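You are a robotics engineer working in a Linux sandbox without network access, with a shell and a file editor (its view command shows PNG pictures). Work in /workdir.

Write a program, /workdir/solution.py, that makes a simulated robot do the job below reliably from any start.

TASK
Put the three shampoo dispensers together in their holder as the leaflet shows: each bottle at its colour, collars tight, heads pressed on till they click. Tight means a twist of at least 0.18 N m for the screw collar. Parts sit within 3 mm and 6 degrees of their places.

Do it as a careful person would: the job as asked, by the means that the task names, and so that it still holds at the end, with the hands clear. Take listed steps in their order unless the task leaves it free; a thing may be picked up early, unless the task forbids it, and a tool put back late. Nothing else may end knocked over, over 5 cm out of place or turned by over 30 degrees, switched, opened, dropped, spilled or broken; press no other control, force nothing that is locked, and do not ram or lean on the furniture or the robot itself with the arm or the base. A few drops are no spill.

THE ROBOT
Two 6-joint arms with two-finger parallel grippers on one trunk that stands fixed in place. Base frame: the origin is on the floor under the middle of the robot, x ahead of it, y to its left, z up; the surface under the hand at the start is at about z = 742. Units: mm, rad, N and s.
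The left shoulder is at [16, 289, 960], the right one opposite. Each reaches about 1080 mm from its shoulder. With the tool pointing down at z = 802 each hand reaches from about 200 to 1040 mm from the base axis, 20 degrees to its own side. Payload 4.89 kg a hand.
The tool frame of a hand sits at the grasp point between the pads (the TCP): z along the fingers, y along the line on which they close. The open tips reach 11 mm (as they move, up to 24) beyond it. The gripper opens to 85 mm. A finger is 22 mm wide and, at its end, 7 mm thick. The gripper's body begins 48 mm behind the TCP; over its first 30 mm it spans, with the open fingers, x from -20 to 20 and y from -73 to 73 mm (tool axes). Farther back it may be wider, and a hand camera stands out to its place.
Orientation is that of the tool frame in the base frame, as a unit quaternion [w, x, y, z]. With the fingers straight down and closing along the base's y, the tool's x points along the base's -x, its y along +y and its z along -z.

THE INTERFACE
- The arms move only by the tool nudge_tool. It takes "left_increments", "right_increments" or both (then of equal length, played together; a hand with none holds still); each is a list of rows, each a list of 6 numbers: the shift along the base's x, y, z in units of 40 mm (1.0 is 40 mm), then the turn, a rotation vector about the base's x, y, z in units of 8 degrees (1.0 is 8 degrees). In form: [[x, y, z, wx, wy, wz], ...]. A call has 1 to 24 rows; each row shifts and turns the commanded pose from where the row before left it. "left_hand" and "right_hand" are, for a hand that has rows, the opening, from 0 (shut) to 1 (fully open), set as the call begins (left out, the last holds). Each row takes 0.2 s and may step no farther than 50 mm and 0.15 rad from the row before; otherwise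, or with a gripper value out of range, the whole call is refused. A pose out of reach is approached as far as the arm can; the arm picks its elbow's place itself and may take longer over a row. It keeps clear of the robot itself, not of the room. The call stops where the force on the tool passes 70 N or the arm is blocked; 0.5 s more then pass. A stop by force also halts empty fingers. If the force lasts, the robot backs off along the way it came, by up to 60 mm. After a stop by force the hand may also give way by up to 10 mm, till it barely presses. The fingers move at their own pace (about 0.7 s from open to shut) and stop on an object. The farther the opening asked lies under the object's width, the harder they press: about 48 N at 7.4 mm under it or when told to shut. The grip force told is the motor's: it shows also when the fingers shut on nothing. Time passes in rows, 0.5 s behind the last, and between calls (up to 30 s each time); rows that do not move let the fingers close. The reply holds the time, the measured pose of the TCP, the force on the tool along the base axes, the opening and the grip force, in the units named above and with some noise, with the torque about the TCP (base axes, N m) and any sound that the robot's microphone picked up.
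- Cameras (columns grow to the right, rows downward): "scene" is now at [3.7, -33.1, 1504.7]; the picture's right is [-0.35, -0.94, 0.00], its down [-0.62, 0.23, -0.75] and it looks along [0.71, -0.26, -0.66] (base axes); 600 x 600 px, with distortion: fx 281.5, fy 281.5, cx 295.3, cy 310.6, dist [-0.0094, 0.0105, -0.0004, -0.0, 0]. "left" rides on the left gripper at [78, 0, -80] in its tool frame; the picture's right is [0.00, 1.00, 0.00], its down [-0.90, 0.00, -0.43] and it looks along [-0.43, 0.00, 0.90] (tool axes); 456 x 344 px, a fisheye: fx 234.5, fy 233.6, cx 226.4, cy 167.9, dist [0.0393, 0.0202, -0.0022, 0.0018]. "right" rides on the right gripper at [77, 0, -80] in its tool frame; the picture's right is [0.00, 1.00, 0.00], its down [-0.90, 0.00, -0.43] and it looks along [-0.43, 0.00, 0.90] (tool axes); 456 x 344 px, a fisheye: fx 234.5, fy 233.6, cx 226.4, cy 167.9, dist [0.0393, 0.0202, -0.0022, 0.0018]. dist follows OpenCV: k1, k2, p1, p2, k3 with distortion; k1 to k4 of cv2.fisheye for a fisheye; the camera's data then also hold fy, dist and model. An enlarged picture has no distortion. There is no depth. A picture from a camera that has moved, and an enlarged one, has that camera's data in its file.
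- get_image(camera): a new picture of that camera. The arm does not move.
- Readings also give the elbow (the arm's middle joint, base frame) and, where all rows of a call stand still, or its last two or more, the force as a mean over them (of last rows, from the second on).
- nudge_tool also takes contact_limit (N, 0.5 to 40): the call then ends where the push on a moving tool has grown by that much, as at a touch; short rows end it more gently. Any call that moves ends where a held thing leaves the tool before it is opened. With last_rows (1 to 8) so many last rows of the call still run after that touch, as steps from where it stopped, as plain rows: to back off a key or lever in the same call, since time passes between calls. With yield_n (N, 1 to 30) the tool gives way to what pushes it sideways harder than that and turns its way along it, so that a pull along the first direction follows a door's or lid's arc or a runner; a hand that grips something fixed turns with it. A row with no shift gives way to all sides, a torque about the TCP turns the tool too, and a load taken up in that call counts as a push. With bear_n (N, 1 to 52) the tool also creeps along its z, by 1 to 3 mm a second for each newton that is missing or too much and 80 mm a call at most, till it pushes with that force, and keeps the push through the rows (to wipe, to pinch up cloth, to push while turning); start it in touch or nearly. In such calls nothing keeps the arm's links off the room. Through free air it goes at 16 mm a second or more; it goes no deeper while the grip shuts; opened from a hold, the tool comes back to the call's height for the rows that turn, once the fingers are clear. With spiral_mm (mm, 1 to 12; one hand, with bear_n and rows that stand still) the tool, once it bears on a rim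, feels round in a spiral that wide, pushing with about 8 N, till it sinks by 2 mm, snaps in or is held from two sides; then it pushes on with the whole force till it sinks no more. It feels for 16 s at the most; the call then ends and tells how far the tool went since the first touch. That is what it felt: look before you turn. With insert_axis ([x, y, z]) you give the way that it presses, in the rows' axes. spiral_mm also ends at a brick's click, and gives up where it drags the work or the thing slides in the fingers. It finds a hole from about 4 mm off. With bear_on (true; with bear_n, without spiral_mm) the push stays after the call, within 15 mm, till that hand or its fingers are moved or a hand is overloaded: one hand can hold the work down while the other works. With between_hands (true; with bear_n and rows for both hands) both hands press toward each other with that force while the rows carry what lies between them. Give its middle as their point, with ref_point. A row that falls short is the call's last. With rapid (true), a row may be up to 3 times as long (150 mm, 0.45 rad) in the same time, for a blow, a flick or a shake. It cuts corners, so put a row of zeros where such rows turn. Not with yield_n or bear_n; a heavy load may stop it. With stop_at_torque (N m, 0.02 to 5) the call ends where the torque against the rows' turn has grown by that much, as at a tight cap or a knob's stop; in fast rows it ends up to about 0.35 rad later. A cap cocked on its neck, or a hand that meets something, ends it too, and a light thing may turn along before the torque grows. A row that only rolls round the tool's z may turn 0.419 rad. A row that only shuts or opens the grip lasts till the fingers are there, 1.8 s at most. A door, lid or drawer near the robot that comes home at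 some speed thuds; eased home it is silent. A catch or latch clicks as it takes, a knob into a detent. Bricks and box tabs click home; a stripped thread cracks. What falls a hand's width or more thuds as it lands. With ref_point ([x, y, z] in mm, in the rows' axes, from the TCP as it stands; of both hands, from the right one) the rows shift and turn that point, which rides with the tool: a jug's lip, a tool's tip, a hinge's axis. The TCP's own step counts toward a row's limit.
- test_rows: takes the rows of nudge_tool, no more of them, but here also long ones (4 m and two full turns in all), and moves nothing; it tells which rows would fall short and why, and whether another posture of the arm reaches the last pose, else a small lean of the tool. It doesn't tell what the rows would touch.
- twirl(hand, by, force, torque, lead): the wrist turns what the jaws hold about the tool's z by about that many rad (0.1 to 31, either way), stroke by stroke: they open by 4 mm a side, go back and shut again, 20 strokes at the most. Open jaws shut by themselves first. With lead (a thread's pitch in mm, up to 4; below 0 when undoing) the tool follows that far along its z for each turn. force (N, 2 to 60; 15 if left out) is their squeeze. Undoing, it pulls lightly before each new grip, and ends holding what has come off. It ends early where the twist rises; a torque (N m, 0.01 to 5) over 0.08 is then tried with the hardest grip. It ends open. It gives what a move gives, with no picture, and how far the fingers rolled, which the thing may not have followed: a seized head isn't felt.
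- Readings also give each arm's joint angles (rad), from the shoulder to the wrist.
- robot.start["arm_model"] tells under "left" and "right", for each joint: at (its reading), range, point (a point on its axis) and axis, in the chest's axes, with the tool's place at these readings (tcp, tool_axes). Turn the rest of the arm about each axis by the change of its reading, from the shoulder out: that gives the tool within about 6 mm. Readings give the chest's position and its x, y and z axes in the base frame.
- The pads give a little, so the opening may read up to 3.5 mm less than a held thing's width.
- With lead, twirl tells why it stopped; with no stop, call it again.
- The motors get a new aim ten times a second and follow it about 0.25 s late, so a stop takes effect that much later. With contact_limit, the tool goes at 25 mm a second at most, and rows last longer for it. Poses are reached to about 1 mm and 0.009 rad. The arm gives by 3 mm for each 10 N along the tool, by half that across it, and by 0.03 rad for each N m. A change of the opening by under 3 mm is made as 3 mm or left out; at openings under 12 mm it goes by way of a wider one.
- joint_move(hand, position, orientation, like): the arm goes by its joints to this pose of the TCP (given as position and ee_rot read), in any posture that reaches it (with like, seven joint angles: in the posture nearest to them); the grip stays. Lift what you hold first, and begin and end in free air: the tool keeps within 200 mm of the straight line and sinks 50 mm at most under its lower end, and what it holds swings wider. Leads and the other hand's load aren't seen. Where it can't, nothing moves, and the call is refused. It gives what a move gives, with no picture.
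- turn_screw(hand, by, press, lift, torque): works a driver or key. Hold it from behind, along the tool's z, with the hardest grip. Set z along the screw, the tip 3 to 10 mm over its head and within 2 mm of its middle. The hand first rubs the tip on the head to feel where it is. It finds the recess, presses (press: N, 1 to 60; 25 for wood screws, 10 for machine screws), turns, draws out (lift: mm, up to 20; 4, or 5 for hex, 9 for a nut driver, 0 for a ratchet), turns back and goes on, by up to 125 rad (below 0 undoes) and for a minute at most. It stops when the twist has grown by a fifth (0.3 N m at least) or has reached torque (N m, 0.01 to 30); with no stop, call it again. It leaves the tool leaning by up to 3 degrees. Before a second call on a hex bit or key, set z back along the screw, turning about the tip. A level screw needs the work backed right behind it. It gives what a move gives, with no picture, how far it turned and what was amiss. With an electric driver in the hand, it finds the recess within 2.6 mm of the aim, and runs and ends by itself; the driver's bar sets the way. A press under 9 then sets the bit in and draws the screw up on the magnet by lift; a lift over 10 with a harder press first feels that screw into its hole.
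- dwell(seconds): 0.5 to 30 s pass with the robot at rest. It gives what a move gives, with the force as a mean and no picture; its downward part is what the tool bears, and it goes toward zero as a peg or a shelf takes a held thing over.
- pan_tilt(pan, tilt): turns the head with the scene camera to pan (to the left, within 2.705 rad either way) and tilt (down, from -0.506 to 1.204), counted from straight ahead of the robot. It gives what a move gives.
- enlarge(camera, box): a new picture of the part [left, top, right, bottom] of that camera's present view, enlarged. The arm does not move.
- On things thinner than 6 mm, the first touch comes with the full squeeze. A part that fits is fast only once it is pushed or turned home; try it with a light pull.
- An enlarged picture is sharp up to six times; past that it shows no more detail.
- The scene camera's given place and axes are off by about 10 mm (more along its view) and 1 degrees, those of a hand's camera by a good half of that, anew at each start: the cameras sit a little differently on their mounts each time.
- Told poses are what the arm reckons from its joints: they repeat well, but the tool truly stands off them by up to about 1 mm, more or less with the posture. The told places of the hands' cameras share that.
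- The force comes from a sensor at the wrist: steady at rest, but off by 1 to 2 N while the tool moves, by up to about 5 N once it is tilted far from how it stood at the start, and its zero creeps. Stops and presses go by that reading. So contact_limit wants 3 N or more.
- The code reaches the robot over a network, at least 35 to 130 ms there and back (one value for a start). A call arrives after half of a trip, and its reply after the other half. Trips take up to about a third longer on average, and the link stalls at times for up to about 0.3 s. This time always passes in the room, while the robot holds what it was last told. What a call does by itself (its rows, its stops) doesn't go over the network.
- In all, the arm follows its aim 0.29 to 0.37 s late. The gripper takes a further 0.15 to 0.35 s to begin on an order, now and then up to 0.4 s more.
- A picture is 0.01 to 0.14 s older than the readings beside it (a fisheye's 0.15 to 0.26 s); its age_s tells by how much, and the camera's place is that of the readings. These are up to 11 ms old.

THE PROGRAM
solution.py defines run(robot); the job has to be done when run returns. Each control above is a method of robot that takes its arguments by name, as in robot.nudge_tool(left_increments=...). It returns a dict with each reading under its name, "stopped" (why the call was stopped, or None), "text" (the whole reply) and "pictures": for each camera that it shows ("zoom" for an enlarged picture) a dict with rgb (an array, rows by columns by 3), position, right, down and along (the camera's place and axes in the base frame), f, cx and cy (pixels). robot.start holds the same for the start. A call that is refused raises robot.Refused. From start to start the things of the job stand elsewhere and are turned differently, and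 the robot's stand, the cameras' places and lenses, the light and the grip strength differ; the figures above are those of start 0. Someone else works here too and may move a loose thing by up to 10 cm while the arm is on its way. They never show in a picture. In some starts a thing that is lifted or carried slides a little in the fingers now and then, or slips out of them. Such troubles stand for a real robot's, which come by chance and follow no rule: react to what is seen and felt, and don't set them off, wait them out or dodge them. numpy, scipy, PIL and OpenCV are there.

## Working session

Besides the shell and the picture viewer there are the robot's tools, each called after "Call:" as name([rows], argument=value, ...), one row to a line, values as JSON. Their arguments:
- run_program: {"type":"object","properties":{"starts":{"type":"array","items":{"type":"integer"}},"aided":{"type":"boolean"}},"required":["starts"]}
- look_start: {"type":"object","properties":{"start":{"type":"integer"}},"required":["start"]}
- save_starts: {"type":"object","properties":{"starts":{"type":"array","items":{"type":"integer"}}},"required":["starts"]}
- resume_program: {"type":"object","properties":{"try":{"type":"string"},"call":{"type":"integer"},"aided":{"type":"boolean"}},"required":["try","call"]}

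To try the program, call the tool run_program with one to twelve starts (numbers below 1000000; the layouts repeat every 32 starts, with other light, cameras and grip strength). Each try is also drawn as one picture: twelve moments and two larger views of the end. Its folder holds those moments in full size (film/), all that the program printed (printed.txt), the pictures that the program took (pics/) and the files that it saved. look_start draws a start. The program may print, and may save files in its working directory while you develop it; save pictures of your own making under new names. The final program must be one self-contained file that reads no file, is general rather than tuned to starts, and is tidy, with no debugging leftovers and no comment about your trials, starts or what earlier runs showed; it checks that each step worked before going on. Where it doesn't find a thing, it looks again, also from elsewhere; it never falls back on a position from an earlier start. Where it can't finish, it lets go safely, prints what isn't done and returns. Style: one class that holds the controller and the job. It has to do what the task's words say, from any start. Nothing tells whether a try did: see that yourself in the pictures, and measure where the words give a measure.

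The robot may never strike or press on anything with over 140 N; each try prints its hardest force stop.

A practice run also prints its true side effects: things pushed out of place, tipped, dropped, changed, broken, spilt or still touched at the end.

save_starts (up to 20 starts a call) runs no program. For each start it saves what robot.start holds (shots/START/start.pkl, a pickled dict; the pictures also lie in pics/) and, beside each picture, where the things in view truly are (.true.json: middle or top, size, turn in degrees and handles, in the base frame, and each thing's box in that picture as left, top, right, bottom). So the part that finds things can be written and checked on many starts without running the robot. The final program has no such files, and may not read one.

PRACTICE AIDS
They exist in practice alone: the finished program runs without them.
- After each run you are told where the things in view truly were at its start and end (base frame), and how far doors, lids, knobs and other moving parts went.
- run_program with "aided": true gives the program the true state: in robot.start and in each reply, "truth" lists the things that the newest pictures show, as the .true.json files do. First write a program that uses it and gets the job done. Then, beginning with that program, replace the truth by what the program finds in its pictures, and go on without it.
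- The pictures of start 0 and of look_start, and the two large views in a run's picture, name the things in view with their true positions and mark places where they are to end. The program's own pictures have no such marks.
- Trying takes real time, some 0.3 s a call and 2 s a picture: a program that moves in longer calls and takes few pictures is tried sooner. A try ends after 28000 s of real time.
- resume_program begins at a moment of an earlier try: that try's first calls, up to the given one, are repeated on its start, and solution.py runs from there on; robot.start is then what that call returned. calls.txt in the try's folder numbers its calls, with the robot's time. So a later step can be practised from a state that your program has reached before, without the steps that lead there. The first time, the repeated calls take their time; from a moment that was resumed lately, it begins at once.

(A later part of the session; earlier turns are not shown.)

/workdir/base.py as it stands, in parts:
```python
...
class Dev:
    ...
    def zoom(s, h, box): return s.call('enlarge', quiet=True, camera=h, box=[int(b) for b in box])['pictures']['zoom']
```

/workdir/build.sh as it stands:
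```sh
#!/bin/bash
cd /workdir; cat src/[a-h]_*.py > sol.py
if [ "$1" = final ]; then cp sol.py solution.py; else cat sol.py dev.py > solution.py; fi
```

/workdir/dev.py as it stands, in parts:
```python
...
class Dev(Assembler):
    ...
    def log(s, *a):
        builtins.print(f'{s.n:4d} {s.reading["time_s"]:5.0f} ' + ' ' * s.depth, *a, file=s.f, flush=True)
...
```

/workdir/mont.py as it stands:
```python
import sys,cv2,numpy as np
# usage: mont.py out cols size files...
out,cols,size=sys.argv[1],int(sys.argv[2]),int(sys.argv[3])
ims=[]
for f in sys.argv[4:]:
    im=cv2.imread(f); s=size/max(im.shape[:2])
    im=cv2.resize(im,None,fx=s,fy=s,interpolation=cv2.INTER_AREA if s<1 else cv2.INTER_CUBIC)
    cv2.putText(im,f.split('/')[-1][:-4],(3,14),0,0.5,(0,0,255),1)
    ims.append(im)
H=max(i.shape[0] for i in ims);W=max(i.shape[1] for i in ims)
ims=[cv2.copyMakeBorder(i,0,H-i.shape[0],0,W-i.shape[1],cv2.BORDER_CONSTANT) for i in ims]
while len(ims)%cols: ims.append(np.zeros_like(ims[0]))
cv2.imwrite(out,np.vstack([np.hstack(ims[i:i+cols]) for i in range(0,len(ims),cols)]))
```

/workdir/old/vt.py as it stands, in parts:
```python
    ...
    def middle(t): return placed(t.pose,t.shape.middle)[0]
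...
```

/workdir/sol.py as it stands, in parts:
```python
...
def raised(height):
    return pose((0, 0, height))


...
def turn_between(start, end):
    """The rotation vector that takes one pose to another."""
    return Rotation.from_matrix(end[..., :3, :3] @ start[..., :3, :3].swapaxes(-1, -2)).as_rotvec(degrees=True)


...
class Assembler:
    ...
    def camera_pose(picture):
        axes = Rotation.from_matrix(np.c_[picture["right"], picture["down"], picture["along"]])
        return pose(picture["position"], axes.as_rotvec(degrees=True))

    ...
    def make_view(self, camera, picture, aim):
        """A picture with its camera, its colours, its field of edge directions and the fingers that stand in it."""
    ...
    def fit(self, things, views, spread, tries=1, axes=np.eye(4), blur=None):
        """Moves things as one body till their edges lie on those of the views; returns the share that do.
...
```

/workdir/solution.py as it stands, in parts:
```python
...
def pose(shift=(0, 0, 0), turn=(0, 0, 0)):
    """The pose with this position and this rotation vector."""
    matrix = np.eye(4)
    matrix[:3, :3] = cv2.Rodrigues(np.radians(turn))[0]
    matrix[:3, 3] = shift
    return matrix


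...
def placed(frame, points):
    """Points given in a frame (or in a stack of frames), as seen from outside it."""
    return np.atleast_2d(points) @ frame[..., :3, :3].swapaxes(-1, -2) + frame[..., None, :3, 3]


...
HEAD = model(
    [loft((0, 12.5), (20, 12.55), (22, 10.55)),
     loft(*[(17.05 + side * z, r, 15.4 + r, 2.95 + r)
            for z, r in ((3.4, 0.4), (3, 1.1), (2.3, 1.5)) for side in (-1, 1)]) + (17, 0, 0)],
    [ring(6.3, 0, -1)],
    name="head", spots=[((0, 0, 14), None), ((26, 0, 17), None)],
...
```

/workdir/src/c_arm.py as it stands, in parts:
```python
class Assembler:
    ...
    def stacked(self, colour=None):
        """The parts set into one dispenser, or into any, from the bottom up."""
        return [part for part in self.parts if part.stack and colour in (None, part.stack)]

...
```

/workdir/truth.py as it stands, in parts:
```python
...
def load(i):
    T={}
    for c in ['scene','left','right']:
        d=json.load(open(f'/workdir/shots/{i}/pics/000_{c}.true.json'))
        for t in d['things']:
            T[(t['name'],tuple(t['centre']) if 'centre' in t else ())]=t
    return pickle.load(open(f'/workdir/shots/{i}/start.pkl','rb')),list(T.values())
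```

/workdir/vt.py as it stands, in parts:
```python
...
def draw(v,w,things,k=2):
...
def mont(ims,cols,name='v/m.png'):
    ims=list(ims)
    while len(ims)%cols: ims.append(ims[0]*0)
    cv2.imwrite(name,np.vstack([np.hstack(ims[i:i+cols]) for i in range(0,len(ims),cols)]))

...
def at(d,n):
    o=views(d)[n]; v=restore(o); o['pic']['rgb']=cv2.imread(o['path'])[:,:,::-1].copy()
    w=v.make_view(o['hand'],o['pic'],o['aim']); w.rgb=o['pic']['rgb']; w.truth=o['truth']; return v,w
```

```bash
cd /workdir; cat > zl.py <<'E'
import sys,glob,os,json
d=sys.argv[1]
pics=sorted(glob.glob(d+'/pics/*zoom.png'),key=lambda p:int(os.path.basename(p).split('_')[0]))
calls=[l.split() for l in open(d+'/calls.txt') if 'enlarge' in l]
for k,(p,c) in enumerate(zip(pics,calls)):
    if int(sys.argv[2])<=int(c[0])<=int(sys.argv[3]):
        j=json.load(open(p[:-3]+'json')); print(c[0],c[1],os.path.basename(p),j['position'],j['along'],j['f'])
E
python zl.py runs/032_start1046 440 800 | awk 'NR<=45 || NR>118'; tail -25 runs/032_start1046/calls.txt | tr '\n' ';'
```

```text
440 945.2 491_zoom.png [807.0, -15.3, 1225.8] [-0.0055, -0.0003, -1.0] 1451.1
444 957.8 495_zoom.png [845.9, 115.2, 1065.3] [0.0073, -0.3302, -0.9439] 1446.2
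446 961.2 497_zoom.png [650.1, 181.6, 1117.2] [-0.0439, -0.1602, -0.9861] 469.4
448 964.2 499_zoom.png [597.3, -10.4, 1109.3] [0.1163, 0.4139, -0.9029] 468.6
450 968.5 502_zoom.png [983.7, 172.6, 1117.0] [0.0813, -0.1433, -0.9863] 468.6
452 971.5 504_zoom.png [895.5, 211.7, 1066.5] [0.2906, -0.1707, -0.9415] 1443.8
456 985.5 508_zoom.png [880.9, 103.9, 1067.2] [0.3268, 0.091, -0.9407] 1443.8
458 987.7 510_zoom.png [891.1, 62.5, 1097.3] [0.3206, 0.0852, -0.9434] 468.6
462 1003.3 514_zoom.png [802.0, 313.4, 1132.2] [-0.0061, 0.0015, -1.0] 469.4
466 1017.6 518_zoom.png [692.7, 162.6, 1072.0] [0.3463, 0.3483, -0.8711] 468.6
468 1022.0 521_zoom.png [486.0, -101.7, 1097.3] [0.3344, -0.0007, -0.9425] 468.6
470 1025.1 523_zoom.png [670.8, -90.3, 1124.9] [-0.2212, -0.0599, -0.9734] 469.4
474 1038.6 527_zoom.png [956.9, 19.5, 1097.7] [0.1648, -0.2902, -0.9427] 469.4
478 1052.8 531_zoom.png [862.7, -148.9, 1074.6] [0.3336, -0.0036, -0.9427] 1446.2
482 1067.0 535_zoom.png [941.6, -88.2, 1095.3] [0.121, -0.1169, -0.9858] 1443.8
486 1081.5 540_zoom.png [886.5, -102.0, 1097.1] [0.3377, 0.0011, -0.9412] 469.4
488 1084.3 542_zoom.png [859.0, -138.9, 1068.2] [0.3361, -0.001, -0.9418] 1446.2
492 1098.6 546_zoom.png [930.8, -17.3, 1068.6] [0.1651, -0.2885, -0.9432] 1446.2
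494 1103.4 548_zoom.png [627.4, 253.3, 1125.4] [0.0011, 0.2313, -0.9729] 469.1
496 1107.5 550_zoom.png [710.7, 320.2, 1117.1] [-0.1608, -0.0454, -0.986] 470.2
499 1116.1 553_zoom.png [952.3, 255.5, 1117.4] [0.143, 0.0808, -0.9864] 468.6
503 1130.3 557_zoom.png [1015.5, 301.6, 1065.3] [0.2875, -0.1655, -0.9434] 1446.2
506 1139.8 561_zoom.png [935.3, 348.2, 1000.7] [0.6653, -0.3871, -0.6384] 1443.8
508 1145.6 563_zoom.png [891.9, 163.8, 1068.2] [0.3489, 0.3442, -0.8716] 468.6
510 1149.0 565_zoom.png [757.1, -23.9, 1097.1] [0.1648, 0.2899, -0.9428] 468.6
512 1153.8 567_zoom.png [771.2, 195.7, 1108.9] [0.215, -0.3754, -0.9016] 468.6
514 1158.5 569_zoom.png [861.1, 142.6, 1088.8] [0.1492, 0.0817, -0.9855] 1446.2
516 1161.6 571_zoom.png [979.8, 197.6, 1096.7] [-0.2277, -0.062, -0.9718] 1446.2
518 1164.8 573_zoom.png [798.3, 290.8, 1131.6] [-0.0017, -0.0048, -1.0] 469.9
520 1168.0 575_zoom.png [698.1, 241.1, 1101.2] [0.2847, 0.1701, -0.9434] 468.6
523 1178.6 578_zoom.png [698.7, -225.4, 1236.0] [0.4166, -0.1058, -0.9029] 690.0
525 1183.2 580_zoom.png [898.8, -228.0, 1234.6] [0.0015, -0.0079, -1.0] 1451.1
528 1194.9 583_zoom.png [824.0, -103.2, 1220.0] [0.1172, -0.1132, -0.9866] 1451.1
530 1197.3 586_zoom.png [829.5, -230.1, 1261.0] [-0.0045, 0.0031, -1.0] 690.5
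532 1200.4 588_zoom.png [761.9, -116.5, 1210.6] [0.0842, -0.1362, -0.9871] 1448.6
534 1204.7 590_zoom.png [650.0, -392.5, 1156.7] [0.4274, 0.4305, -0.795] 1448.6
536 1210.6 592_zoom.png [785.7, 97.2, 1257.8] [-0.0053, 0.0065, -1.0] 689.5
538 1213.8 594_zoom.png [630.6, 166.9, 1211.4] [0.1623, -0.0067, -0.9868] 1448.6
542 1227.5 598_zoom.png [690.7, 61.4, 1211.5] [0.0834, 0.1436, -0.9861] 1451.1
544 1230.3 600_zoom.png [687.7, -41.9, 1215.7] [0.2416, 0.2394, -0.9404] 690.5
546 1233.9 602_zoom.png [777.7, -292.0, 1215.4] [0.0857, 0.3249, -0.9419] 689.5
548 1237.0 604_zoom.png [758.5, -129.2, 1210.0] [0.1164, 0.1158, -0.9865] 1451.1
551 1247.8 607_zoom.png [842.8, 97.7, 1063.9] [0.0014, -0.3374, -0.9414] 1443.8
553 1251.0 609_zoom.png [818.3, -73.8, 1127.9] [0.0032, 0.0073, -1.0] 469.4
555 1254.0 611_zoom.png [755.4, 28.5, 1063.7] [0.1673, -0.2895, -0.9424] 1446.2
741 1729.8 803_zoom.png [991.9, 224.4, 1091.0] [-0.0036, 0.0065, -1.0] 1443.8
743 1732.3 805_zoom.png [952.2, 265.5, 1082.2] [0.1146, -0.1164, -0.9866] 1446.2
745 1735.9 807_zoom.png [764.8, 159.6, 1116.7] [0.1204, -0.1183, -0.9856] 469.4
747 1739.3 810_zoom.png [838.5, 54.0, 1125.4] [-0.0567, 0.222, -0.9734] 469.9
749 1742.7 812_zoom.png [877.4, 233.0, 1065.2] [0.0022, -0.332, -0.9433] 1446.2
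752 1753.8 815_zoom.png [754.9, -118.7, 1157.9] [0.3049, 0.5236, -0.7954] 1448.6
755 1764.0 818_zoom.png [775.4, 323.9, 1129.5] [0.2238, -0.0603, -0.9728] 469.4
757 1769.3 820_zoom.png [848.6, 421.1, 1113.2] [-0.1102, -0.4156, -0.9029] 469.4
759 1773.5 822_zoom.png [633.2, 355.8, 1067.8] [0.2898, 0.1635, -0.943] 1446.2
761 1776.9 824_zoom.png [779.0, 464.4, 1095.9] [-0.1213, -0.2021, -0.9718] 1446.2
764 1787.7 827_zoom.png [807.6, -190.1, 1120.9] [0.0805, -0.1466, -0.9859] 469.4
767 1798.7 830_zoom.png [819.6, -382.5, 1247.7] [0.0448, 0.1604, -0.986] 689.5
769 1801.8 832_zoom.png [896.0, -497.0, 1215.3] [0.0442, 0.1603, -0.9861] 1451.1
771 1806.6 834_zoom.png [691.5, -315.1, 1162.4] [0.588, -0.159, -0.7931] 1451.1
773 1811.6 836_zoom.png [796.8, -18.7, 1243.6] [0.0435, 0.1587, -0.9864] 689.5
775 1814.8 838_zoom.png [848.3, -133.3, 1211.8] [0.0073, 0.1623, -0.9867] 1448.6
778 1824.8 841_zoom.png [848.0, 17.2, 1094.7] [0.0036, 0.0107, -0.9999] 1446.2
769 1801.8 s enlarge;770 1806.4 s nudge_tool;771 1806.6 s enlarge;772 1811.4 s nudge_tool;773 1811.6 s enlarge;774 1814.7 s nudge_tool;775 1814.8 s enlarge;776 1819.8 s nudge_tool;777 1824.7 s nudge_tool;778 1824.8 s enlarge;779 1834.6 s nudge_tool;780 1839.5 s nudge_tool;781 1845.2 s nudge_tool;782 1850.3 s nudge_tool;783 1855.2 s nudge_tool;784 1861.0 s nudge_tool;785 1866.5 s nudge_tool;786 1871.9 s nudge_tool;787 1877.1 s nudge_tool;788 1882.8 s nudge_tool;789 1889.2 s nudge_tool;790 1890.3 s nudge_tool;791 1891.7 s nudge_tool;792 1893.7 s nudge_tool;793 1898.8 s nudge_tool;
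```

View /workdir/runs/032_start1046/film.png

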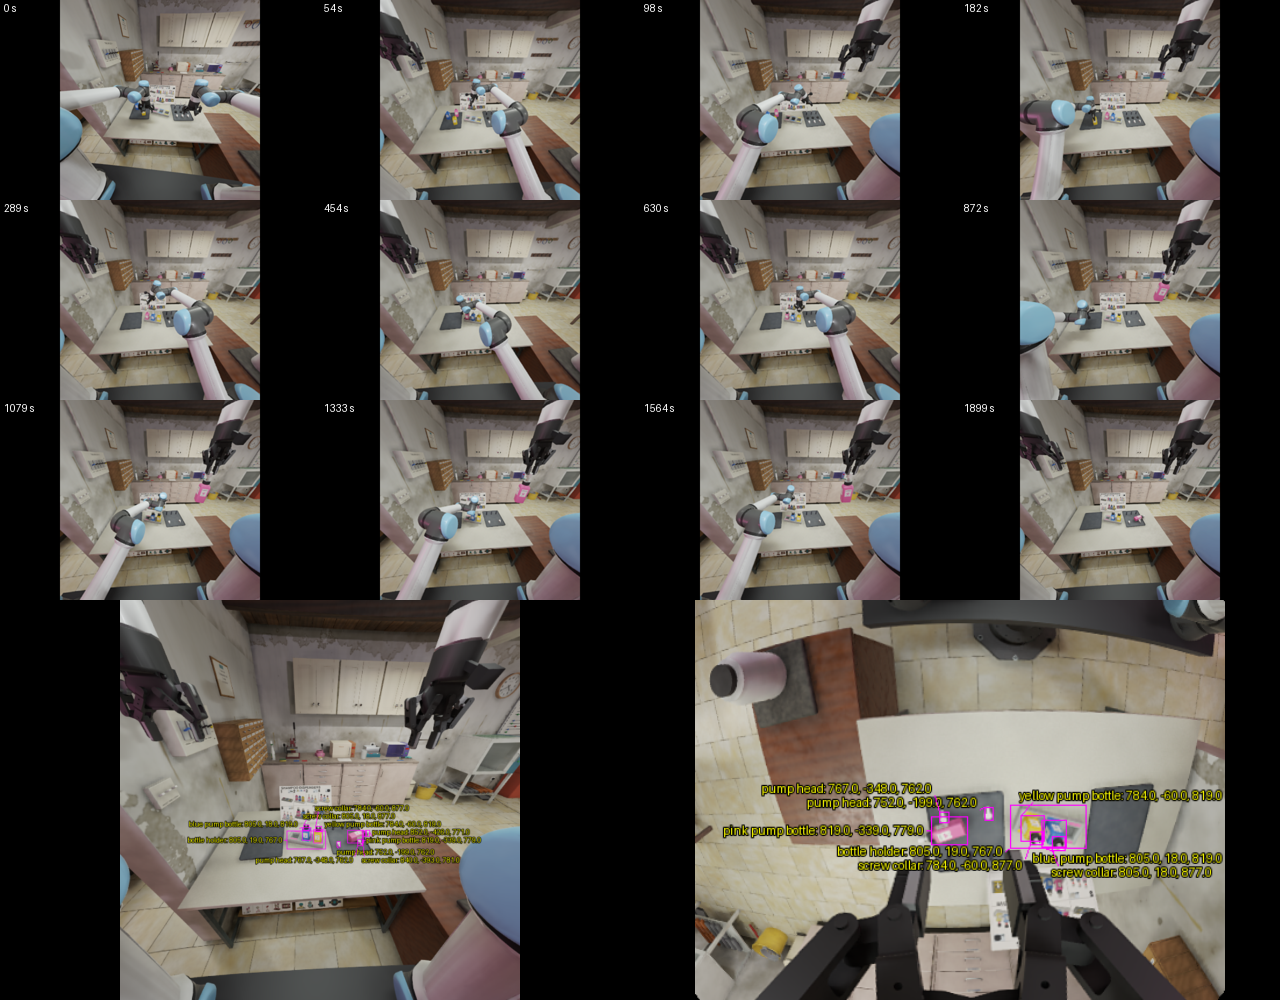

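```bash
cd /workdir; python zl.py runs/032_start1046 365 425; sed -n 385,420p runs/032_start1046/calls.txt | tr '\n' ';'
```

```text
365 749.1 412_zoom.png [660.7, -284.5, 820.7] [0.7636, 0.0739, -0.6414] 595.3
369 757.7 416_zoom.png [721.4, 126.8, 1020.9] [0.7439, -0.1989, -0.638] 552.1
370 758.2 417_zoom.png [721.5, 126.6, 1020.9] [0.744, -0.1989, -0.6379] 427.2
377 770.0 424_zoom.png [698.4, 132.6, 1023.1] [0.7376, -0.1973, -0.6458] 860.8
380 779.2 427_zoom.png [852.6, 93.8, 1092.6] [-0.1088, 0.0252, -0.9938] 893.0
383 783.6 430_zoom.png [871.5, 94.4, 1037.1] [-0.1097, 0.0255, -0.9937] 614.5
387 789.2 435_zoom.png [809.6, 98.8, 1061.7] [-0.0073, -0.0002, -1.0] 570.4
388 789.7 436_zoom.png [809.6, 98.7, 1061.6] [-0.0075, -0.0004, -1.0] 463.8
390 793.3 438_zoom.png [768.6, 39.2, 1227.4] [-0.0039, 0.0038, -1.0] 384.4
392 799.6 440_zoom.png [804.6, -225.6, 1160.5] [0.0029, 0.6068, -0.7949] 389.4
394 805.6 442_zoom.png [593.0, -102.4, 1159.1] [0.5314, 0.3039, -0.7908] 384.4
397 818.0 445_zoom.png [826.7, 127.1, 1206.5] [0.0014, 0.0122, -0.9999] 810.4
399 822.2 447_zoom.png [692.7, 233.0, 1147.7] [0.3496, -0.3477, -0.87] 811.2
402 833.0 451_zoom.png [797.2, -18.9, 1323.1] [0.0396, 0.1601, -0.9863] 1176.8
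404 836.2 453_zoom.png [827.8, -168.7, 1254.2] [0.0036, 0.4937, -0.8696] 1176.8
407 848.4 456_zoom.png [630.0, 97.9, 1216.2] [0.3369, -0.0065, -0.9415] 690.0
411 860.9 460_zoom.png [849.2, 181.7, 1116.9] [-0.0439, -0.1627, -0.9857] 469.4
413 865.4 462_zoom.png [735.1, 334.1, 1121.6] [0.1596, -0.0385, -0.9865] 468.6
417 880.5 467_zoom.png [654.6, 216.4, 1072.0] [0.4264, 0.2418, -0.8716] 468.6
419 885.5 469_zoom.png [709.7, -265.9, 1101.1] [0.3365, 0.0023, -0.9417] 469.4
423 899.7 473_zoom.png [814.0, -129.6, 1101.3] [0.0885, -0.3219, -0.9426] 468.6
425 903.8 475_zoom.png [783.0, 173.0, 1116.9] [0.0865, -0.1444, -0.9857] 469.4
385 787.4 s nudge_tool;386 789.1 s nudge_tool;387 789.2 s enlarge;388 789.7 s enlarge;389 793.2 s nudge_tool;390 793.3 s enlarge;391 799.5 s nudge_tool;392 799.6 s enlarge;393 805.5 s nudge_tool;394 805.6 s enlarge;395 813.6 s nudge_tool;396 817.9 s nudge_tool;397 818.0 s enlarge;398 822.1 s nudge_tool;399 822.2 s enlarge;400 828.6 s nudge_tool;401 832.9 s nudge_tool;402 833.0 s enlarge;403 836.0 s nudge_tool;404 836.2 s enlarge;405 843.1 s nudge_tool;406 848.2 s nudge_tool;407 848.4 s enlarge;408 854.7 s nudge_tool;409 856.3 s nudge_tool;410 860.8 s nudge_tool;411 860.9 s enlarge;412 865.2 s nudge_tool;413 865.4 s enlarge;414 872.4 s nudge_tool;415 878.0 s nudge_tool;416 880.4 s nudge_tool;417 880.5 s enlarge;418 885.4 s nudge_tool;419 885.5 s enlarge;420 892.4 s nudge_tool;
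```

```bash
cd /workdir; d=runs/032_start1046/pics; python mont.py v/m.png 3 500 $d/412_zoom.png $d/416_zoom.png $d/417_zoom.png $d/424_zoom.png $d/427_zoom.png $d/430_zoom.png; sed -n 365,385p runs/032_start1046/calls.txt | tr '\n' ';'
```

```text
365 749.1 s enlarge;366 751.5 s nudge_tool;367 753.8 s nudge_tool;368 757.6 s nudge_tool;369 757.7 s enlarge;370 758.2 s enlarge;371 760.5 s nudge_tool;372 761.9 s nudge_tool;373 763.1 s nudge_tool;374 765.9 s nudge_tool;375 767.7 s nudge_tool;376 769.9 s nudge_tool;377 770.0 s enlarge;378 776.3 s nudge_tool;379 779.1 s nudge_tool;380 779.2 s enlarge;381 780.4 s nudge_tool;382 783.5 s nudge_tool;383 783.6 s enlarge;384 785.9 s nudge_tool;385 787.4 s nudge_tool;
```

View /workdir/v/m.png

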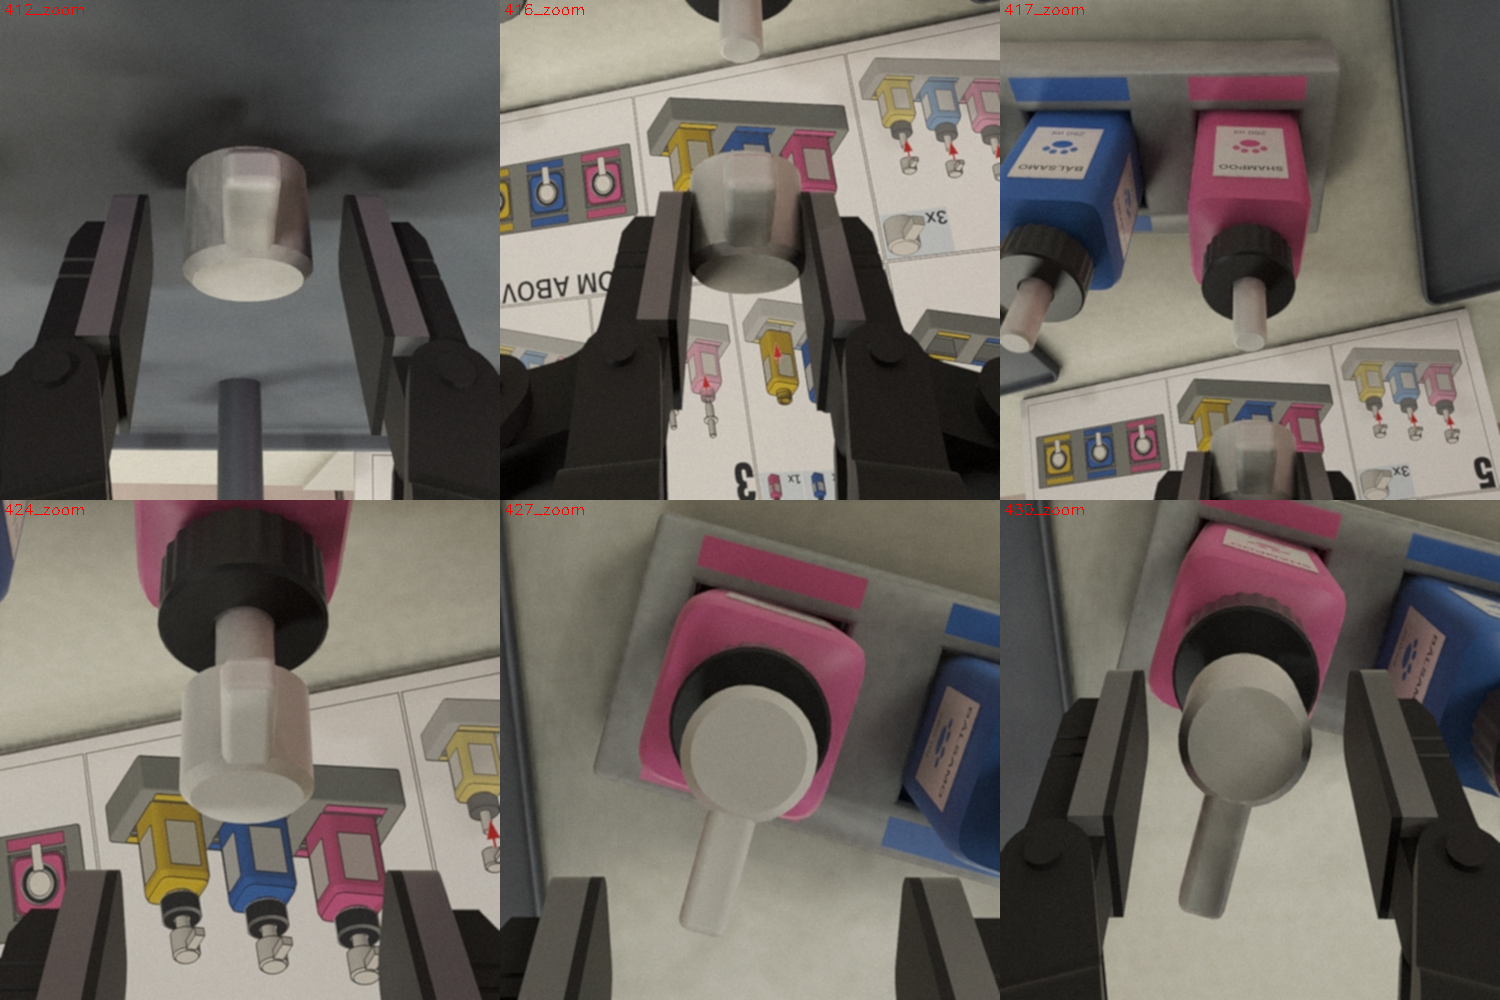

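```bash
cd /workdir; ./build.sh; cat >> solution.py <<'E'
_acc = Dev.accept
def _accept(s, part, colour, seat):
    s.log('accept', part.shape.name, placed(part.pose - seat, part.shape.middle), np.degrees(np.arccos(part.pose[2, 2])))
    if part.shape is HEAD: raise KeyboardInterrupt
    return _acc(s, part, colour, seat)
Dev.accept = _accept
_run = run
def run(robot):
    try: _run(robot)
    except KeyboardInterrupt: pass
E
cat lg tr ed.py; grep -h -A1 "fit head" runs/025*/log.txt | head -5 | cut -c1-200
```

```text
#!/bin/bash
# lg run start from to [grep -v pattern]
awk -v a=$3 -v b=$4 '$1+0>=a && $1+0<=b' runs/$(printf %03d $1)_start$2/log.txt | grep -v "${5:-^$}" | sed 's/  */ /g; s/\[ /[/g; s/\. / /g; s/\.\]/]/g; s/ \]/]/g' | cut -c1-${W:-230}
#!/bin/bash
# tr run : troubles
for d in runs/$(printf %03d $1)_*; do echo "${d#*start}: $(grep -a 'TROUBLE\|CRASH\|heard: [^s]\|out of reach\|END' $d/log.txt | sed 's/  */ /g; s/!! TROUBLE//; s/~.*!!//' | awk '{n=$1; $1="";$2=""; if ($0!=p) printf "%s%s;", n, substr($0,2,60); p=$0}')"; done
import glob
def sub(a,b,count=1):
    hits=[f for f in sorted(glob.glob('/workdir/src/*.py')) if a in open(f).read()]
    n=sum(open(f).read().count(a) for f in hits)
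    assert n>=1 and (count==0 or n==count),(n,a)
    for f in hits:
        s=open(f).read(); open(f,'w').write(s.replace(a,b))
def redef(name,text):
    import re
    for f in sorted(glob.glob('/workdir/src/*.py')):
        s=open(f).read(); m=re.search(r'(    @staticmethod\n)?    def '+name+r'\(.*?\n\n(?=    def |    @|    # --|\n|\Z)',s,re.S)
        if m: open(f,'w').write(s[:m.start()]+(text.strip('\n')+'\n\n' if text else '')+s[m.end():]); return
    raise KeyError(name)
 458   911    fit head 1 [458] 0.88 share 1.00 moved [ 0.6 -0.3  0.3] [-0.   0.1 -0.3] [ 768.5 -335.9  758.4] yaw 176.0 tilt 0.1 ERR [1.1 0.9 0.4] true yaw -94.0 tilt 0
 459   912    ~ r 1 [ 5.   1.  -8.6  0.1 -0.  -0.3]  p [ 742.7 -340.6  823.9] F [-1.  -1.2  1.8] T [0.13, -0.04, 0.07] w 38.7 g 0.1 
--
 461   915    fit head 1 [461] 0.78 share 1.00 moved [-0.4 -0.1 -0.2] [-0.   0.  -0.2] [ 768.2 -335.9  758.2] yaw 175.9 tilt 0.1 ERR [0.7 0.8 0.3] true yaw -94.0 tilt 0
 462   917    ~ r 1 [0. 0. 0. 0. 0. 0.] _hand=17 p [ 763.4 -336.5  777.1] F [-1.  -1.3  2.2] T [0.13, -0.01, 0.07] w 25.0 g 42.2 
```

Call:
run_program(starts=[1046], aided=true)

```text
start 1046: the program ran to its end; ended at 857 s after 418 calls; force stops 0; side effects: none; picture: runs/034_start1046/film.png
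truly, at the start (base frame, mm): bottle holder middle [805.0, 19.0, 767.0], turned -105.0 degrees; pink pump bottle middle [908.0, 265.0, 813.0], turned -81.0 degrees; dip pump middle [922.0, -183.0, 823.0], turned -84.0 degrees; blue pump bottle middle [853.0, 371.0, 813.0], turned -92.0 degrees; dip pump middle [929.0, -258.0, 823.0], turned -84.0 degrees; yellow pump bottle middle [753.0, 256.0, 813.0], turned -76.0 degrees; dip pump middle [936.0, -332.0, 823.0], turned -84.0 degrees; screw collar middle [837.0, -191.0, 760.0], turned 96.0 degrees; pump head middle [752.0, -199.0, 762.0], turned -84.0 degrees; screw collar middle [844.0, -266.0, 760.0], turned 96.0 degrees; pump head middle [759.0, -274.0, 762.0], turned -84.0 degrees; screw collar middle [852.0, -340.0, 760.0], turned 96.0 degrees; pump head middle [766.0, -349.0, 762.0], turned -84.0 degrees; bottle tray middle [818.0, 312.0, 754.0], turned -85.0 degrees
truly, at the end (base frame, mm): bottle holder middle [803.0, 19.0, 767.0], turned -106.0 degrees; pink pump bottle middle [826.0, 98.0, 819.0], turned -108.0 degrees; dip pump middle [780.0, -59.0, 841.0], turned -85.0 degrees; blue pump bottle middle [803.0, 19.0, 819.0], turned -108.0 degrees; dip pump middle [804.0, 19.0, 841.0], turned -90.0 degrees; yellow pump bottle middle [781.0, -60.0, 819.0], turned -108.0 degrees; dip pump middle [825.0, 98.0, 841.0], turned -49.0 degrees; screw collar middle [781.0, -60.0, 877.0], turned 79.0 degrees; pump head middle [752.0, -199.0, 762.0], turned -84.0 degrees; screw collar middle [803.0, 19.0, 877.0], turned 85.0 degrees; pump head middle [815.0, 101.0, 917.0], turned -106.0 degrees; screw collar middle [826.0, 98.0, 877.0], turned 82.0 degrees; pump head middle [766.0, -349.0, 762.0], turned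 -84.0 degrees; bottle tray middle [818.0, 312.0, 754.0], turned -85.0 degrees; dispenser leaflet middle [1110.0, 25.0, 880.0], turned -88.0 degrees; pump tray middle [849.0, -265.0, 777.0], turned -84.0 degrees
Trying again: a pump slipped out of the fingers.
Trying again: there is no free way for the right hand.
Trying again: there is no free way for the right hand.
Trying again: there is no free way for the right hand.
Trying again: a collar is not where it was.
```

```bash
cd /workdir; ./tr 34; ./lg 34 1046 405 420; grep -n "TROUBLE" runs/034_start1046/log.txt
```

```text
1046: 151 a pump slipped out of the fingers;157 there is no free way for the right hand;336 a collar is not where it was;418 END [1128s cpu 92];
 405 835 ~ r 1 [3.7 -0 -9.5 -0.2 0.3 0.2] p [743.5 -275.9 826.2] F [-0.1 0.5 1.2] T [-0.06, 0.06, -0.05] w 38.7 g 0.1 
 406 838 ~ r 3 [20.6 2 -44.5 -0.1 0.2 0.2] contact_limit=8 p [763.6 -273.9 782.1] F [-0.1 0.5 1.2] T [-0.07, 0.05, -0.05] w 38.7 g 0.0 
 407 838 fit head 1 [407] 0.84 share 1.00 moved [-0.1 -0.3 0.1] [0 -0 -0] [769.6 -273.7 762.3] yaw -174.6 tilt 0.1 ERR [0.1 -0.7 0.3] true yaw -84.0 tilt 0
 408 840 ~ r 1 [0 0 0 0 0 0] _hand=17 p [763.5 -273.9 782.2] F [-0.3 0.4 1] T [-0.09, 0.03, -0.05] w 24.8 g 35.8 
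 409 842 ~ r 7 [0 0 72 0 0 0] p [763.5 -273.8 854.2] F [-0.1 0.4 0.1] T [-0.05, -0.01, -0.05] w 24.8 g 35.7 
 409 842 > put pink [1102s cpu 90]
 410 846 ~ r 13 [57.7 373.1 128.2 -0.5 -0.1 -21.3] p [821.5 98.9 982.5] F [0 0.6 1] T [-0.04, 0.08, -0.06] w 24.8 g 36.2 
 411 846 fit head 1 [411] 0.69 share 0.70 moved [-0.3 -0 -0.4] [-0 -0 0.2] [827.2 97.3 962.3] yaw 164.1 tilt 0.4 ERR [0.1 -0.8 -0.8] true yaw -106.0 tilt 0
 411 846 fit head 1 [411] 0.71 share 0.70 moved [-0.1 0 0.1] [-0 -0.1 0] [827 97.3 962.3] yaw 164.1 tilt 0.5 ERR [-0.1 -0.8 -0.7] true yaw -106.0 tilt 0
 412 846 fit holder 10 [412] 0.76 share 0.39 moved [-0.1 -0.1 -0.5] [-0 -0 -0.1] [803.7 18.8 766.3] yaw -106.0 tilt 0.0 ERR [0.7 -0.2 -0.7] true yaw -106.0 tilt 0
 412 846 fit bottle 3 [412] 0.76 share 0.37 moved [-0.2 -0.1 -0] [0 0 -0.4] [826.8 97.4 817.8] yaw -18.6 tilt 0.0 ERR [0.8 -0.6 -1.2] true yaw -108.0 tilt 0
 413 849 ~ r 3 [-0.2 0.2 -25.3 -0.1 0.4 -0.1] p [821.6 99.3 957.3] F [0.1 0.4 0.7] T [-0.04, 0.04, -0.03] w 24.8 g 35.1 
 414 850 ~ r 2 [-0.3 -0.2 -9.1 0.2 -0.2 0.2] contact_limit=6 p [821.4 99.1 948.3] F [-0.3 0.7 1.1] T [-0.08, 0.03, -0.06] w 24.8 g 36.2 
 415 853 ~ r 10 [0 0 -19.1 0 0 0] contact_limit=15 p [820.7 99.2 936.2] F [-1.9 0.7 12.2] T [-0.05, 0.09, -0.04] w 24.8 g 35.6 
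 416 855 ~ r 1 [0 0 0 0 0 0] _hand=37 p [821.6 99.4 936.5] F [-0.1 0.5 1.4] T [-0.01, 0.09, -0.04] w 36.4 g 0.0 
 417 857 ~ r 7 [-24.5 6.9 54.3 0 0 0] p [796.1 105.5 983] F [-0.1 0.6 0.6] T [-0.04, 0.07, -0.05] w 36.4 g 0.0 
 418 857 fit head 1 [418] 0.78 share 1.00 moved [-1 0.4 0.1] [0.2 -0.8 0.4] [825.8 97.8 916.1] yaw 164.3 tilt 0.8 ERR [0.7 -0.4 -1] true yaw -106.0 tilt 1
 418 857 accept head [[-1 0.4 -0]] 0.7894488185967857
 418 857 END [1128s cpu 92]
217: 151   305    !! TROUBLE a pump slipped out of the fingers
228: 157   323    !! TROUBLE there is no free way for the right hand
231: 157   323    !! TROUBLE there is no free way for the right hand
234: 157   323    !! TROUBLE there is no free way for the right hand
481: 336   684    !! TROUBLE a collar is not where it was
```

```bash
cd /workdir; export OMP_NUM_THREADS=1 OPENBLAS_NUM_THREADS=1; W=200 ./lg 34 1046 148 175; cat > t.py <<'E'
from vt import *
v,w=at('runs/034_start1046',418)
head=[p for p in v.parts if p.shape is HEAD and p.pose[2,3]>880][0]
P0=head.pose.copy()
ims=[]
for n in (424,427,430):
    pic=json.load(open(f'runs/032_start1046/pics/{n}_zoom.json')); pic['rgb']=cv2.imread(f'runs/032_start1046/pics/{n}_zoom.png')[:,:,::-1].copy()
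    T=v.camera_pose(pic)@inv(v.mount['right'])
    v.reading.update({'right_position':T[:3,3],'right_ee_rot':np.roll(Rotation.from_matrix(T[:3,:3]).as_quat(),1)})
    w=v.make_view('right',pic,None); w.rgb=pic['rgb']
    print('tool',T[:3,3])
    for dz in (-7,-4,0,3):
        head.pose=raised(dz)@P0
        s=v.fit([head],[w],(1.5,1.5,3,2,2,4),tries=6); print(n,dz,round(s,2),v.middle(head),turn_between(P0,head.pose))
    ims.append(cv2.resize(draw(v,w,[head]+v.stacked('pink')[1:]),(600,600)))
mont(ims,3)
E
python t.py
```

```text
 148 301 ~ r 4 [27 26.7 -33.1 -0.2 0.1 0.2] contact_limit=8 p [900.6 -72.3 773.1] F [1.9 0.3 0.6] T [-0.09, 0.19, 0.1] w 24.4 g 0.1 
 149 301 fit pump 1 [149] 0.83 share 1.00 moved [-0.1 0.3 -0.3] [-0 -0.1 0] [953.8 -21.4 756.4] yaw -47.1 tilt 84.7 ERR [-0.2 -0.4 -0.6] true yaw 158.0 tilt 85
 150 303 ~ r 1 [0 0 0 0 0 0] _hand=4 p [900.6 -72.3 773.2] F [1.4 0.2 0.9] T [-0.09, 0.16, 0.07] w 11.6 g 30.1 
 151 305 ~ r 7 [0 0 72 0 0 0] p [901.3 -72.4 835.6] F [1.2 0.2 0.3] T [-0.06, 0.1, 0.04] w 3.2 g 0.0 !! stopped in row 7 (right hand): the held thing left the tool
 151 305 !! TROUBLE a pump slipped out of the fingers
 151 305 > hunt pump [325s cpu 44]
 152 307 ~ r 7 [5.7 3.5 187.7 -16.9 17.8 0.8] _hand=85 p [906.9 -68.7 1023.2] F [-0.3 -0.3 0.3] T [-0.01, 0.03, 0.0] w 85.2 g 0.0 
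 153 307 fit pump 1 [153] 0.00 share 0.05 moved [0 0 0] [0 0 0] [826.1 97.6 841.5] yaw 164.2 tilt 0.0 ERR [23.1 79.6 0.5] true yaw -87.0 tilt 0
 153 307 detect pump [153] .78 .48 .40 .39 [954.1 -21.1 752.5] yaw -119.6 tilt 85.1 ERR [0.1 -1.1 -4.5] true yaw 152.0 tilt 85
 154 316 ~ r 24 [-21 38.4 -40.5 -65.5 -33.3 132] _hand=85 p [885.7 -30.5 983.5] F [0.4 0.6 0.6] T [-0.07, 0.06, -0.04] w 85.2 g 0.0 
 155 321 ~ r 24 [-32 34.5 -18.8 -82.2 -3.2 125] _hand=85 p [853.8 4.2 964.3] F [0.7 0.5 1.3] T [-0.03, 0.17, -0.07] w 85.2 g 0.0 
 156 323 ~ r 3 [-1.6 1.4 -0.3 -3.8 0.5 4.9] _hand=85 p [852.2 5.4 964.1] F [0.8 0.5 1.2] T [-0.03, 0.16, -0.06] w 85.2 g 0.0 
 157 323 detect pump [157] .74 .42 .41 .35 [954.1 -21.1 756.3] yaw -125.6 tilt 85.1 ERR [0.1 -1.1 -0.7] true yaw 152.0 tilt 85
 157 323 > install [341s cpu 48]
 157 323 > pick pump [342s cpu 48]
 157 323 !! TROUBLE there is no free way for the right hand
 157 323 > install [342s cpu 48]
 157 323 > pick pump [343s cpu 49]
 157 323 !! TROUBLE there is no free way for the right hand
 157 323 > install [343s cpu 49]
 157 323 > pick pump [343s cpu 50]
 157 323 !! TROUBLE there is no free way for the right hand
 157 323 > install [344s cpu 50]
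 157 323 > pick pump [344s cpu 50]
 158 333 ~ r 24 [17.4 -46.1 -33.6 80.2 0.6 -128.5] _hand=26 p [870.3 -40.6 930.7] F [-0.3 0.1 1] T [-0.01, 0.02, -0.01] w 26.0 g 0.1 
 159 338 ~ r 24 [16.1 -43.1 -52.3 59.9 27.5 -138.5] _hand=26 p [885.9 -83.5 878.6] F [-0.4 -0.4 -0.1] T [0.06, -0.07, 0.0] w 26.0 g 0.0 
 160 340 ~ r 4 [6 1.1 -47.4 0 0 0] _hand=26 p [892.1 -82.4 830.7] F [0.2 -0.6 0.2] T [0.1, -0.01, 0.02] w 26.0 g 0.0 
 161 340 fit pump 1 [161] 0.84 share 1.00 moved [-0.2 -0.1 -0.9] [-0.2 0.3 -0] [953.9 -21.2 755.4] yaw -127.2 tilt 84.8 ERR [-0.1 -1.2 -1.6] true yaw 152.0 tilt 85
 162 341 ~ r 1 [2.3 2.2 -7 -0.5 0.5 -0.3] p [894 -80.2 823.8] F [-0.3 -0.4 0.6] T [0.03, -0.03, 0.0] w 26.0 g 0.0 
 163 344 ~ r 4 [12.7 11.6 -47.2 0 -0.1 -0.2] contact_limit=8 p [906.4 -68.4 776.8] F [-0.5 -0.3 0.3] T [0.03, -0.06, 0.0] w 26.0 g 0.1 
 164 344 fit pump 1 [164] 0.80 share 1.00 moved [-0.2 0.1 0] [-0.1 0 0] [953.7 -21 755.4] yaw -127.1 tilt 84.7 ERR [-0.3 -1 -1.6] true yaw 152.0 tilt 85
 165 347 ~ r 1 [0 0 0 0 0 0] _hand=4 p [906.3 -68.4 776.7] F [-0.1 -0.6 0.4] T [0.08, -0.02, 0.02] w 11.6 g 29.8 
 166 349 ~ r 7 [0 0 72 0 0 0] p [906.6 -68.6 848.5] F [0 -0.2 -0.4] T [0.04, -0.01, -0.01] w 11.6 g 29.7 
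 166 349 > put pink [365s cpu 51]
 167 355 ~ r 21 [-187.1 231.5 212.7 -97 -22.9 76.4] p [719.1 162.6 1060.9] F [2.2 1 1.9] T [0.05, 0.28, -0.27] w 11.6 g 28.8 
 168 355 fit pump 1 [168] 0.68 share 0.83 moved [0.4 0.5 0.1] [0.1 -0.1 -0.4] [732.1 155.4 992.3] yaw -31.6 tilt 0.2 ERR [1.1 -0.6 -0.7] true yaw -47.0 tilt 1
 168 355 fit pump 1 [168] 0.72 share 0.82 moved [0.2 -0.1 0] [0.1 -0.2 -0.2] [732.3 155.3 992.3] yaw -31.8 tilt 0.3 ERR [1.3 -0.7 -0.7] true yaw -47.0 tilt 1
 169 355 fit holder 6 [169] 0.80 share 0.06 moved [-0.3 0.7 0.3] [-0 0 -0.2] [803.4 19.4 767.8] yaw -106.1 tilt 0.0 ERR [0.4 0.4 0.8] true yaw -106.0 tilt 0
 169 355 fit bottle 1 [169] 0.81 share 0.49 moved [-0.1 0.2 -0] [0 -0 -0.2] [826 98.4 819.8] yaw -16.2 tilt 0.0 ERR [1 -0.6 0.8] true yaw -106.0 tilt 0
 170 358 ~ r 5 [93.6 -56.7 -24.5 -0.3 0.1 0.7] p [812.7 106.1 1036.6] F [2.4 1.5 2.1] T [0.01, 0.34, -0.37] w 11.6 g 29.0 
 171 359 ~ r 2 [0 -0.2 -9.2 0 0.3 -0.3] contact_limit=6 p [813.3 106.4 1027.3] F [2.5 1.3 1.9] T [0.04, 0.35, -0.33] w 11.6 g 29.1 
 172 365 ~ r 12 [0 0 -117.9 0 0 0] contact_limit=6 p [813 106 910.1] F [2.2 1.2 1.7] T [0.04, 0.32, -0.31] w 11.6 g 29.7 
 173 366 ~ r 1 [0 0 0 0 0 0] _hand=24 p [813 106 910.1] F [2 1.3 2.1] T [0.06, 0.34, -0.28] w 23.7 g 0.0 
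 174 368 ~ r 7 [-46.7 27.7 25.5 0 0 0] p [766.9 133.2 935.6] F [2.4 1.3 2] T [0.03, 0.35, -0.39] w 23.7 g 0.1 
 175 368 fit pump 1 [175] 0.61 share 0.34 moved [0 -0.2 -0.4] [-0.5 -1.3 -0] [826 98.2 841.4] yaw -31.1 tilt 1.3 ERR [1 -0.8 0.4] true yaw -47.0 tilt 0
 175 368 accept pump [[0 -0.2 -0.4]] 1.3473329155444584
 175 368 > install [391s cpu 54]
 175 368 > pick collar [392s cpu 54]
tool [798.19 105.9  983.6 ]
424 -7 0.26 [826.84  97.46 908.99] [0. 0. 0.]
424 -4 0.56 [827.89  97.9  915.96] [0.45 1.26 1.26]
424 0 0.67 [827.48  97.98 916.42] [1.48 5.66 1.07]
424 3 0.71 [827.43  97.99 916.46] [1.51 5.9  1.07]
tool [804.91  96.15 992.85]
427 -7 0.76 [827.22  97.86 915.71] [1.23 5.47 0.83]
427 -4 0.78 [827.23  97.89 915.87] [1.38 5.56 0.86]
427 0 0.79 [827.26  97.9  916.15] [1.45 5.64 0.88]
427 3 0.79 [827.28  97.9  916.25] [1.45 5.66 0.88]
tool [823.72  97.12 937.4 ]
430 -7 0.77 [827.1   97.87 915.54] [1.44 5.12 1.08]
430 -4 0.78 [827.11  97.87 915.58] [1.44 5.13 1.08]
430 0 0.79 [827.14  97.87 915.65] [1.45 5.16 1.08]
430 3 0.79 [827.16  97.87 915.7 ] [1.45 5.18 1.07]
```

View /workdir/v/m.png

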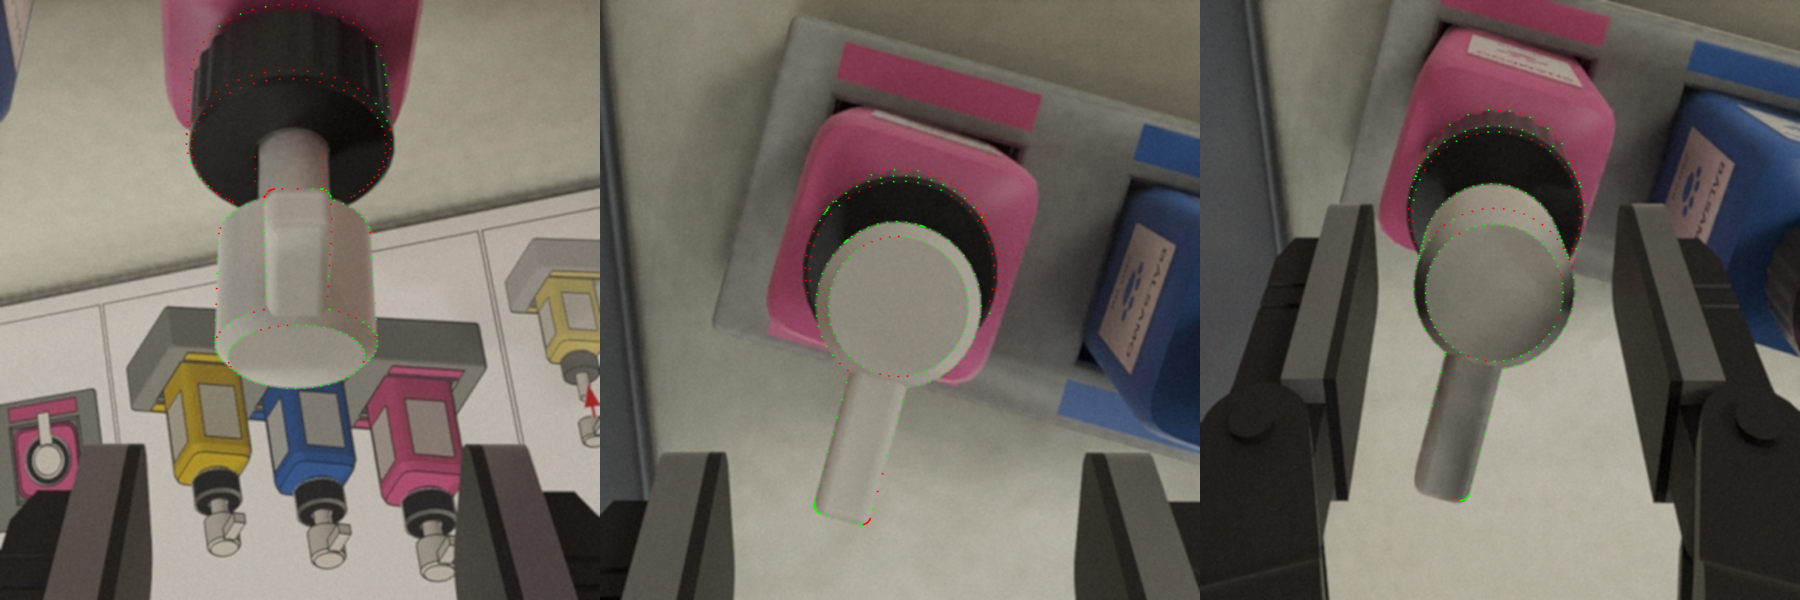

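```bash
cd /workdir; cat > t.py <<'E'
import glob,re,numpy as np
D={}
for f in sorted(glob.glob('runs/02[0-9]*/log.txt')):
    L=open(f,errors='ignore').read().split('\n')
    input_=False;last=None
    for l in L:
        if '> ' in l and input_ and last and 'seek' not in l and 'inspect' not in l:
            m=re.search(r'fit (\w+) 1 \[\d+\] ([\d.]+) share ([\d.]+) moved \[(.*?)\].* tilt ([\d.]+)',last.split('ERR')[0])
            if m: D.setdefault(m[1],[]).append((float(m[2]),np.linalg.norm([float(x) for x in m[4].split()][:2]),float(m[4].split()[2]),float(m[5])))
            input_=False
        if re.search(r'> put (pink|blue|yellow)',l): input_=True; last=None
        elif ' fit ' in l: last=l
        elif '~' in l: last=None
for k,v in D.items():
    v=np.array(v); print(k,len(v))
    for n,c in zip(('score','xy','z','tilt'),v.T): print('  ',n,np.sort(c)[:5].round(2),np.median(c).round(2),np.sort(c)[-8:].round(2))
E
python t.py
```

```text
bottle 150
   score [0.7  0.7  0.71 0.71 0.71] 0.81 [0.88 0.88 0.88 0.88 0.89 0.89 0.9  0.9 ]
   xy [0.  0.1 0.1 0.1 0.1] 0.44 [0.89 0.9  0.91 0.92 0.99 0.99 1.   1.  ]
   z [-2.5 -1.3 -1.3 -1.2 -1. ] -0.2 [0.3 0.3 0.4 0.4 0.4 0.4 0.4 0.5]
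   tilt [0.1 0.1 0.1 0.1 0.1] 0.2 [0.4 0.4 0.5 0.5 0.5 0.5 0.6 0.6]
pump 152
   score [0.34 0.41 0.58 0.59 0.61] 0.76 [0.85 0.87 0.87 0.88 0.88 0.88 0.88 0.9 ]
   xy [0.  0.  0.1 0.1 0.1] 0.6 [1.08 1.13 1.21 1.3  1.41 1.42 1.44 1.44]
   z [-1.9 -1.7 -1.5 -1.2 -1.1] 0.3 [1.2 1.3 1.3 1.3 1.4 1.4 1.5 1.5]
   tilt [0. 0. 0. 0. 0.] 0.1 [0.4 0.4 0.5 0.5 0.5 0.5 0.6 0.6]
collar 150
   score [0.56 0.57 0.64 0.67 0.67] 0.81 [0.96 0.97 0.97 0.98 0.98 0.99 0.99 0.99]
   xy [0.  0.  0.  0.1 0.1] 0.55 [1.32 1.32 1.35 1.41 1.42 1.57 1.61 1.66]
   z [-2.4 -1.7 -1.7 -0.8 -0.7] 0.0 [0.4 0.5 0.5 0.5 0.6 0.7 0.8 0.8]
   tilt [0. 0. 0. 0. 0.] 0.2 [0.7 0.7 0.7 0.8 0.8 0.8 1.  2.1]
head 140
   score [0.29 0.42 0.63 0.68 0.68] 0.78 [0.87 0.89 0.89 0.89 0.89 0.89 0.9  0.91]
   xy [0.  0.  0.  0.1 0.1] 0.42 [1.04 1.06 1.08 1.1  1.14 1.2  1.21 2.33]
   z [-3.1 -1.2 -0.8 -0.8 -0.7] 0.1 [0.6 0.7 0.7 0.7 0.8 0.8 0.9 1.3]
   tilt [0.  0.  0.  0.1 0.1] 0.5 [1.5 1.6 1.8 2.4 2.6 3.5 3.8 4.6]
```

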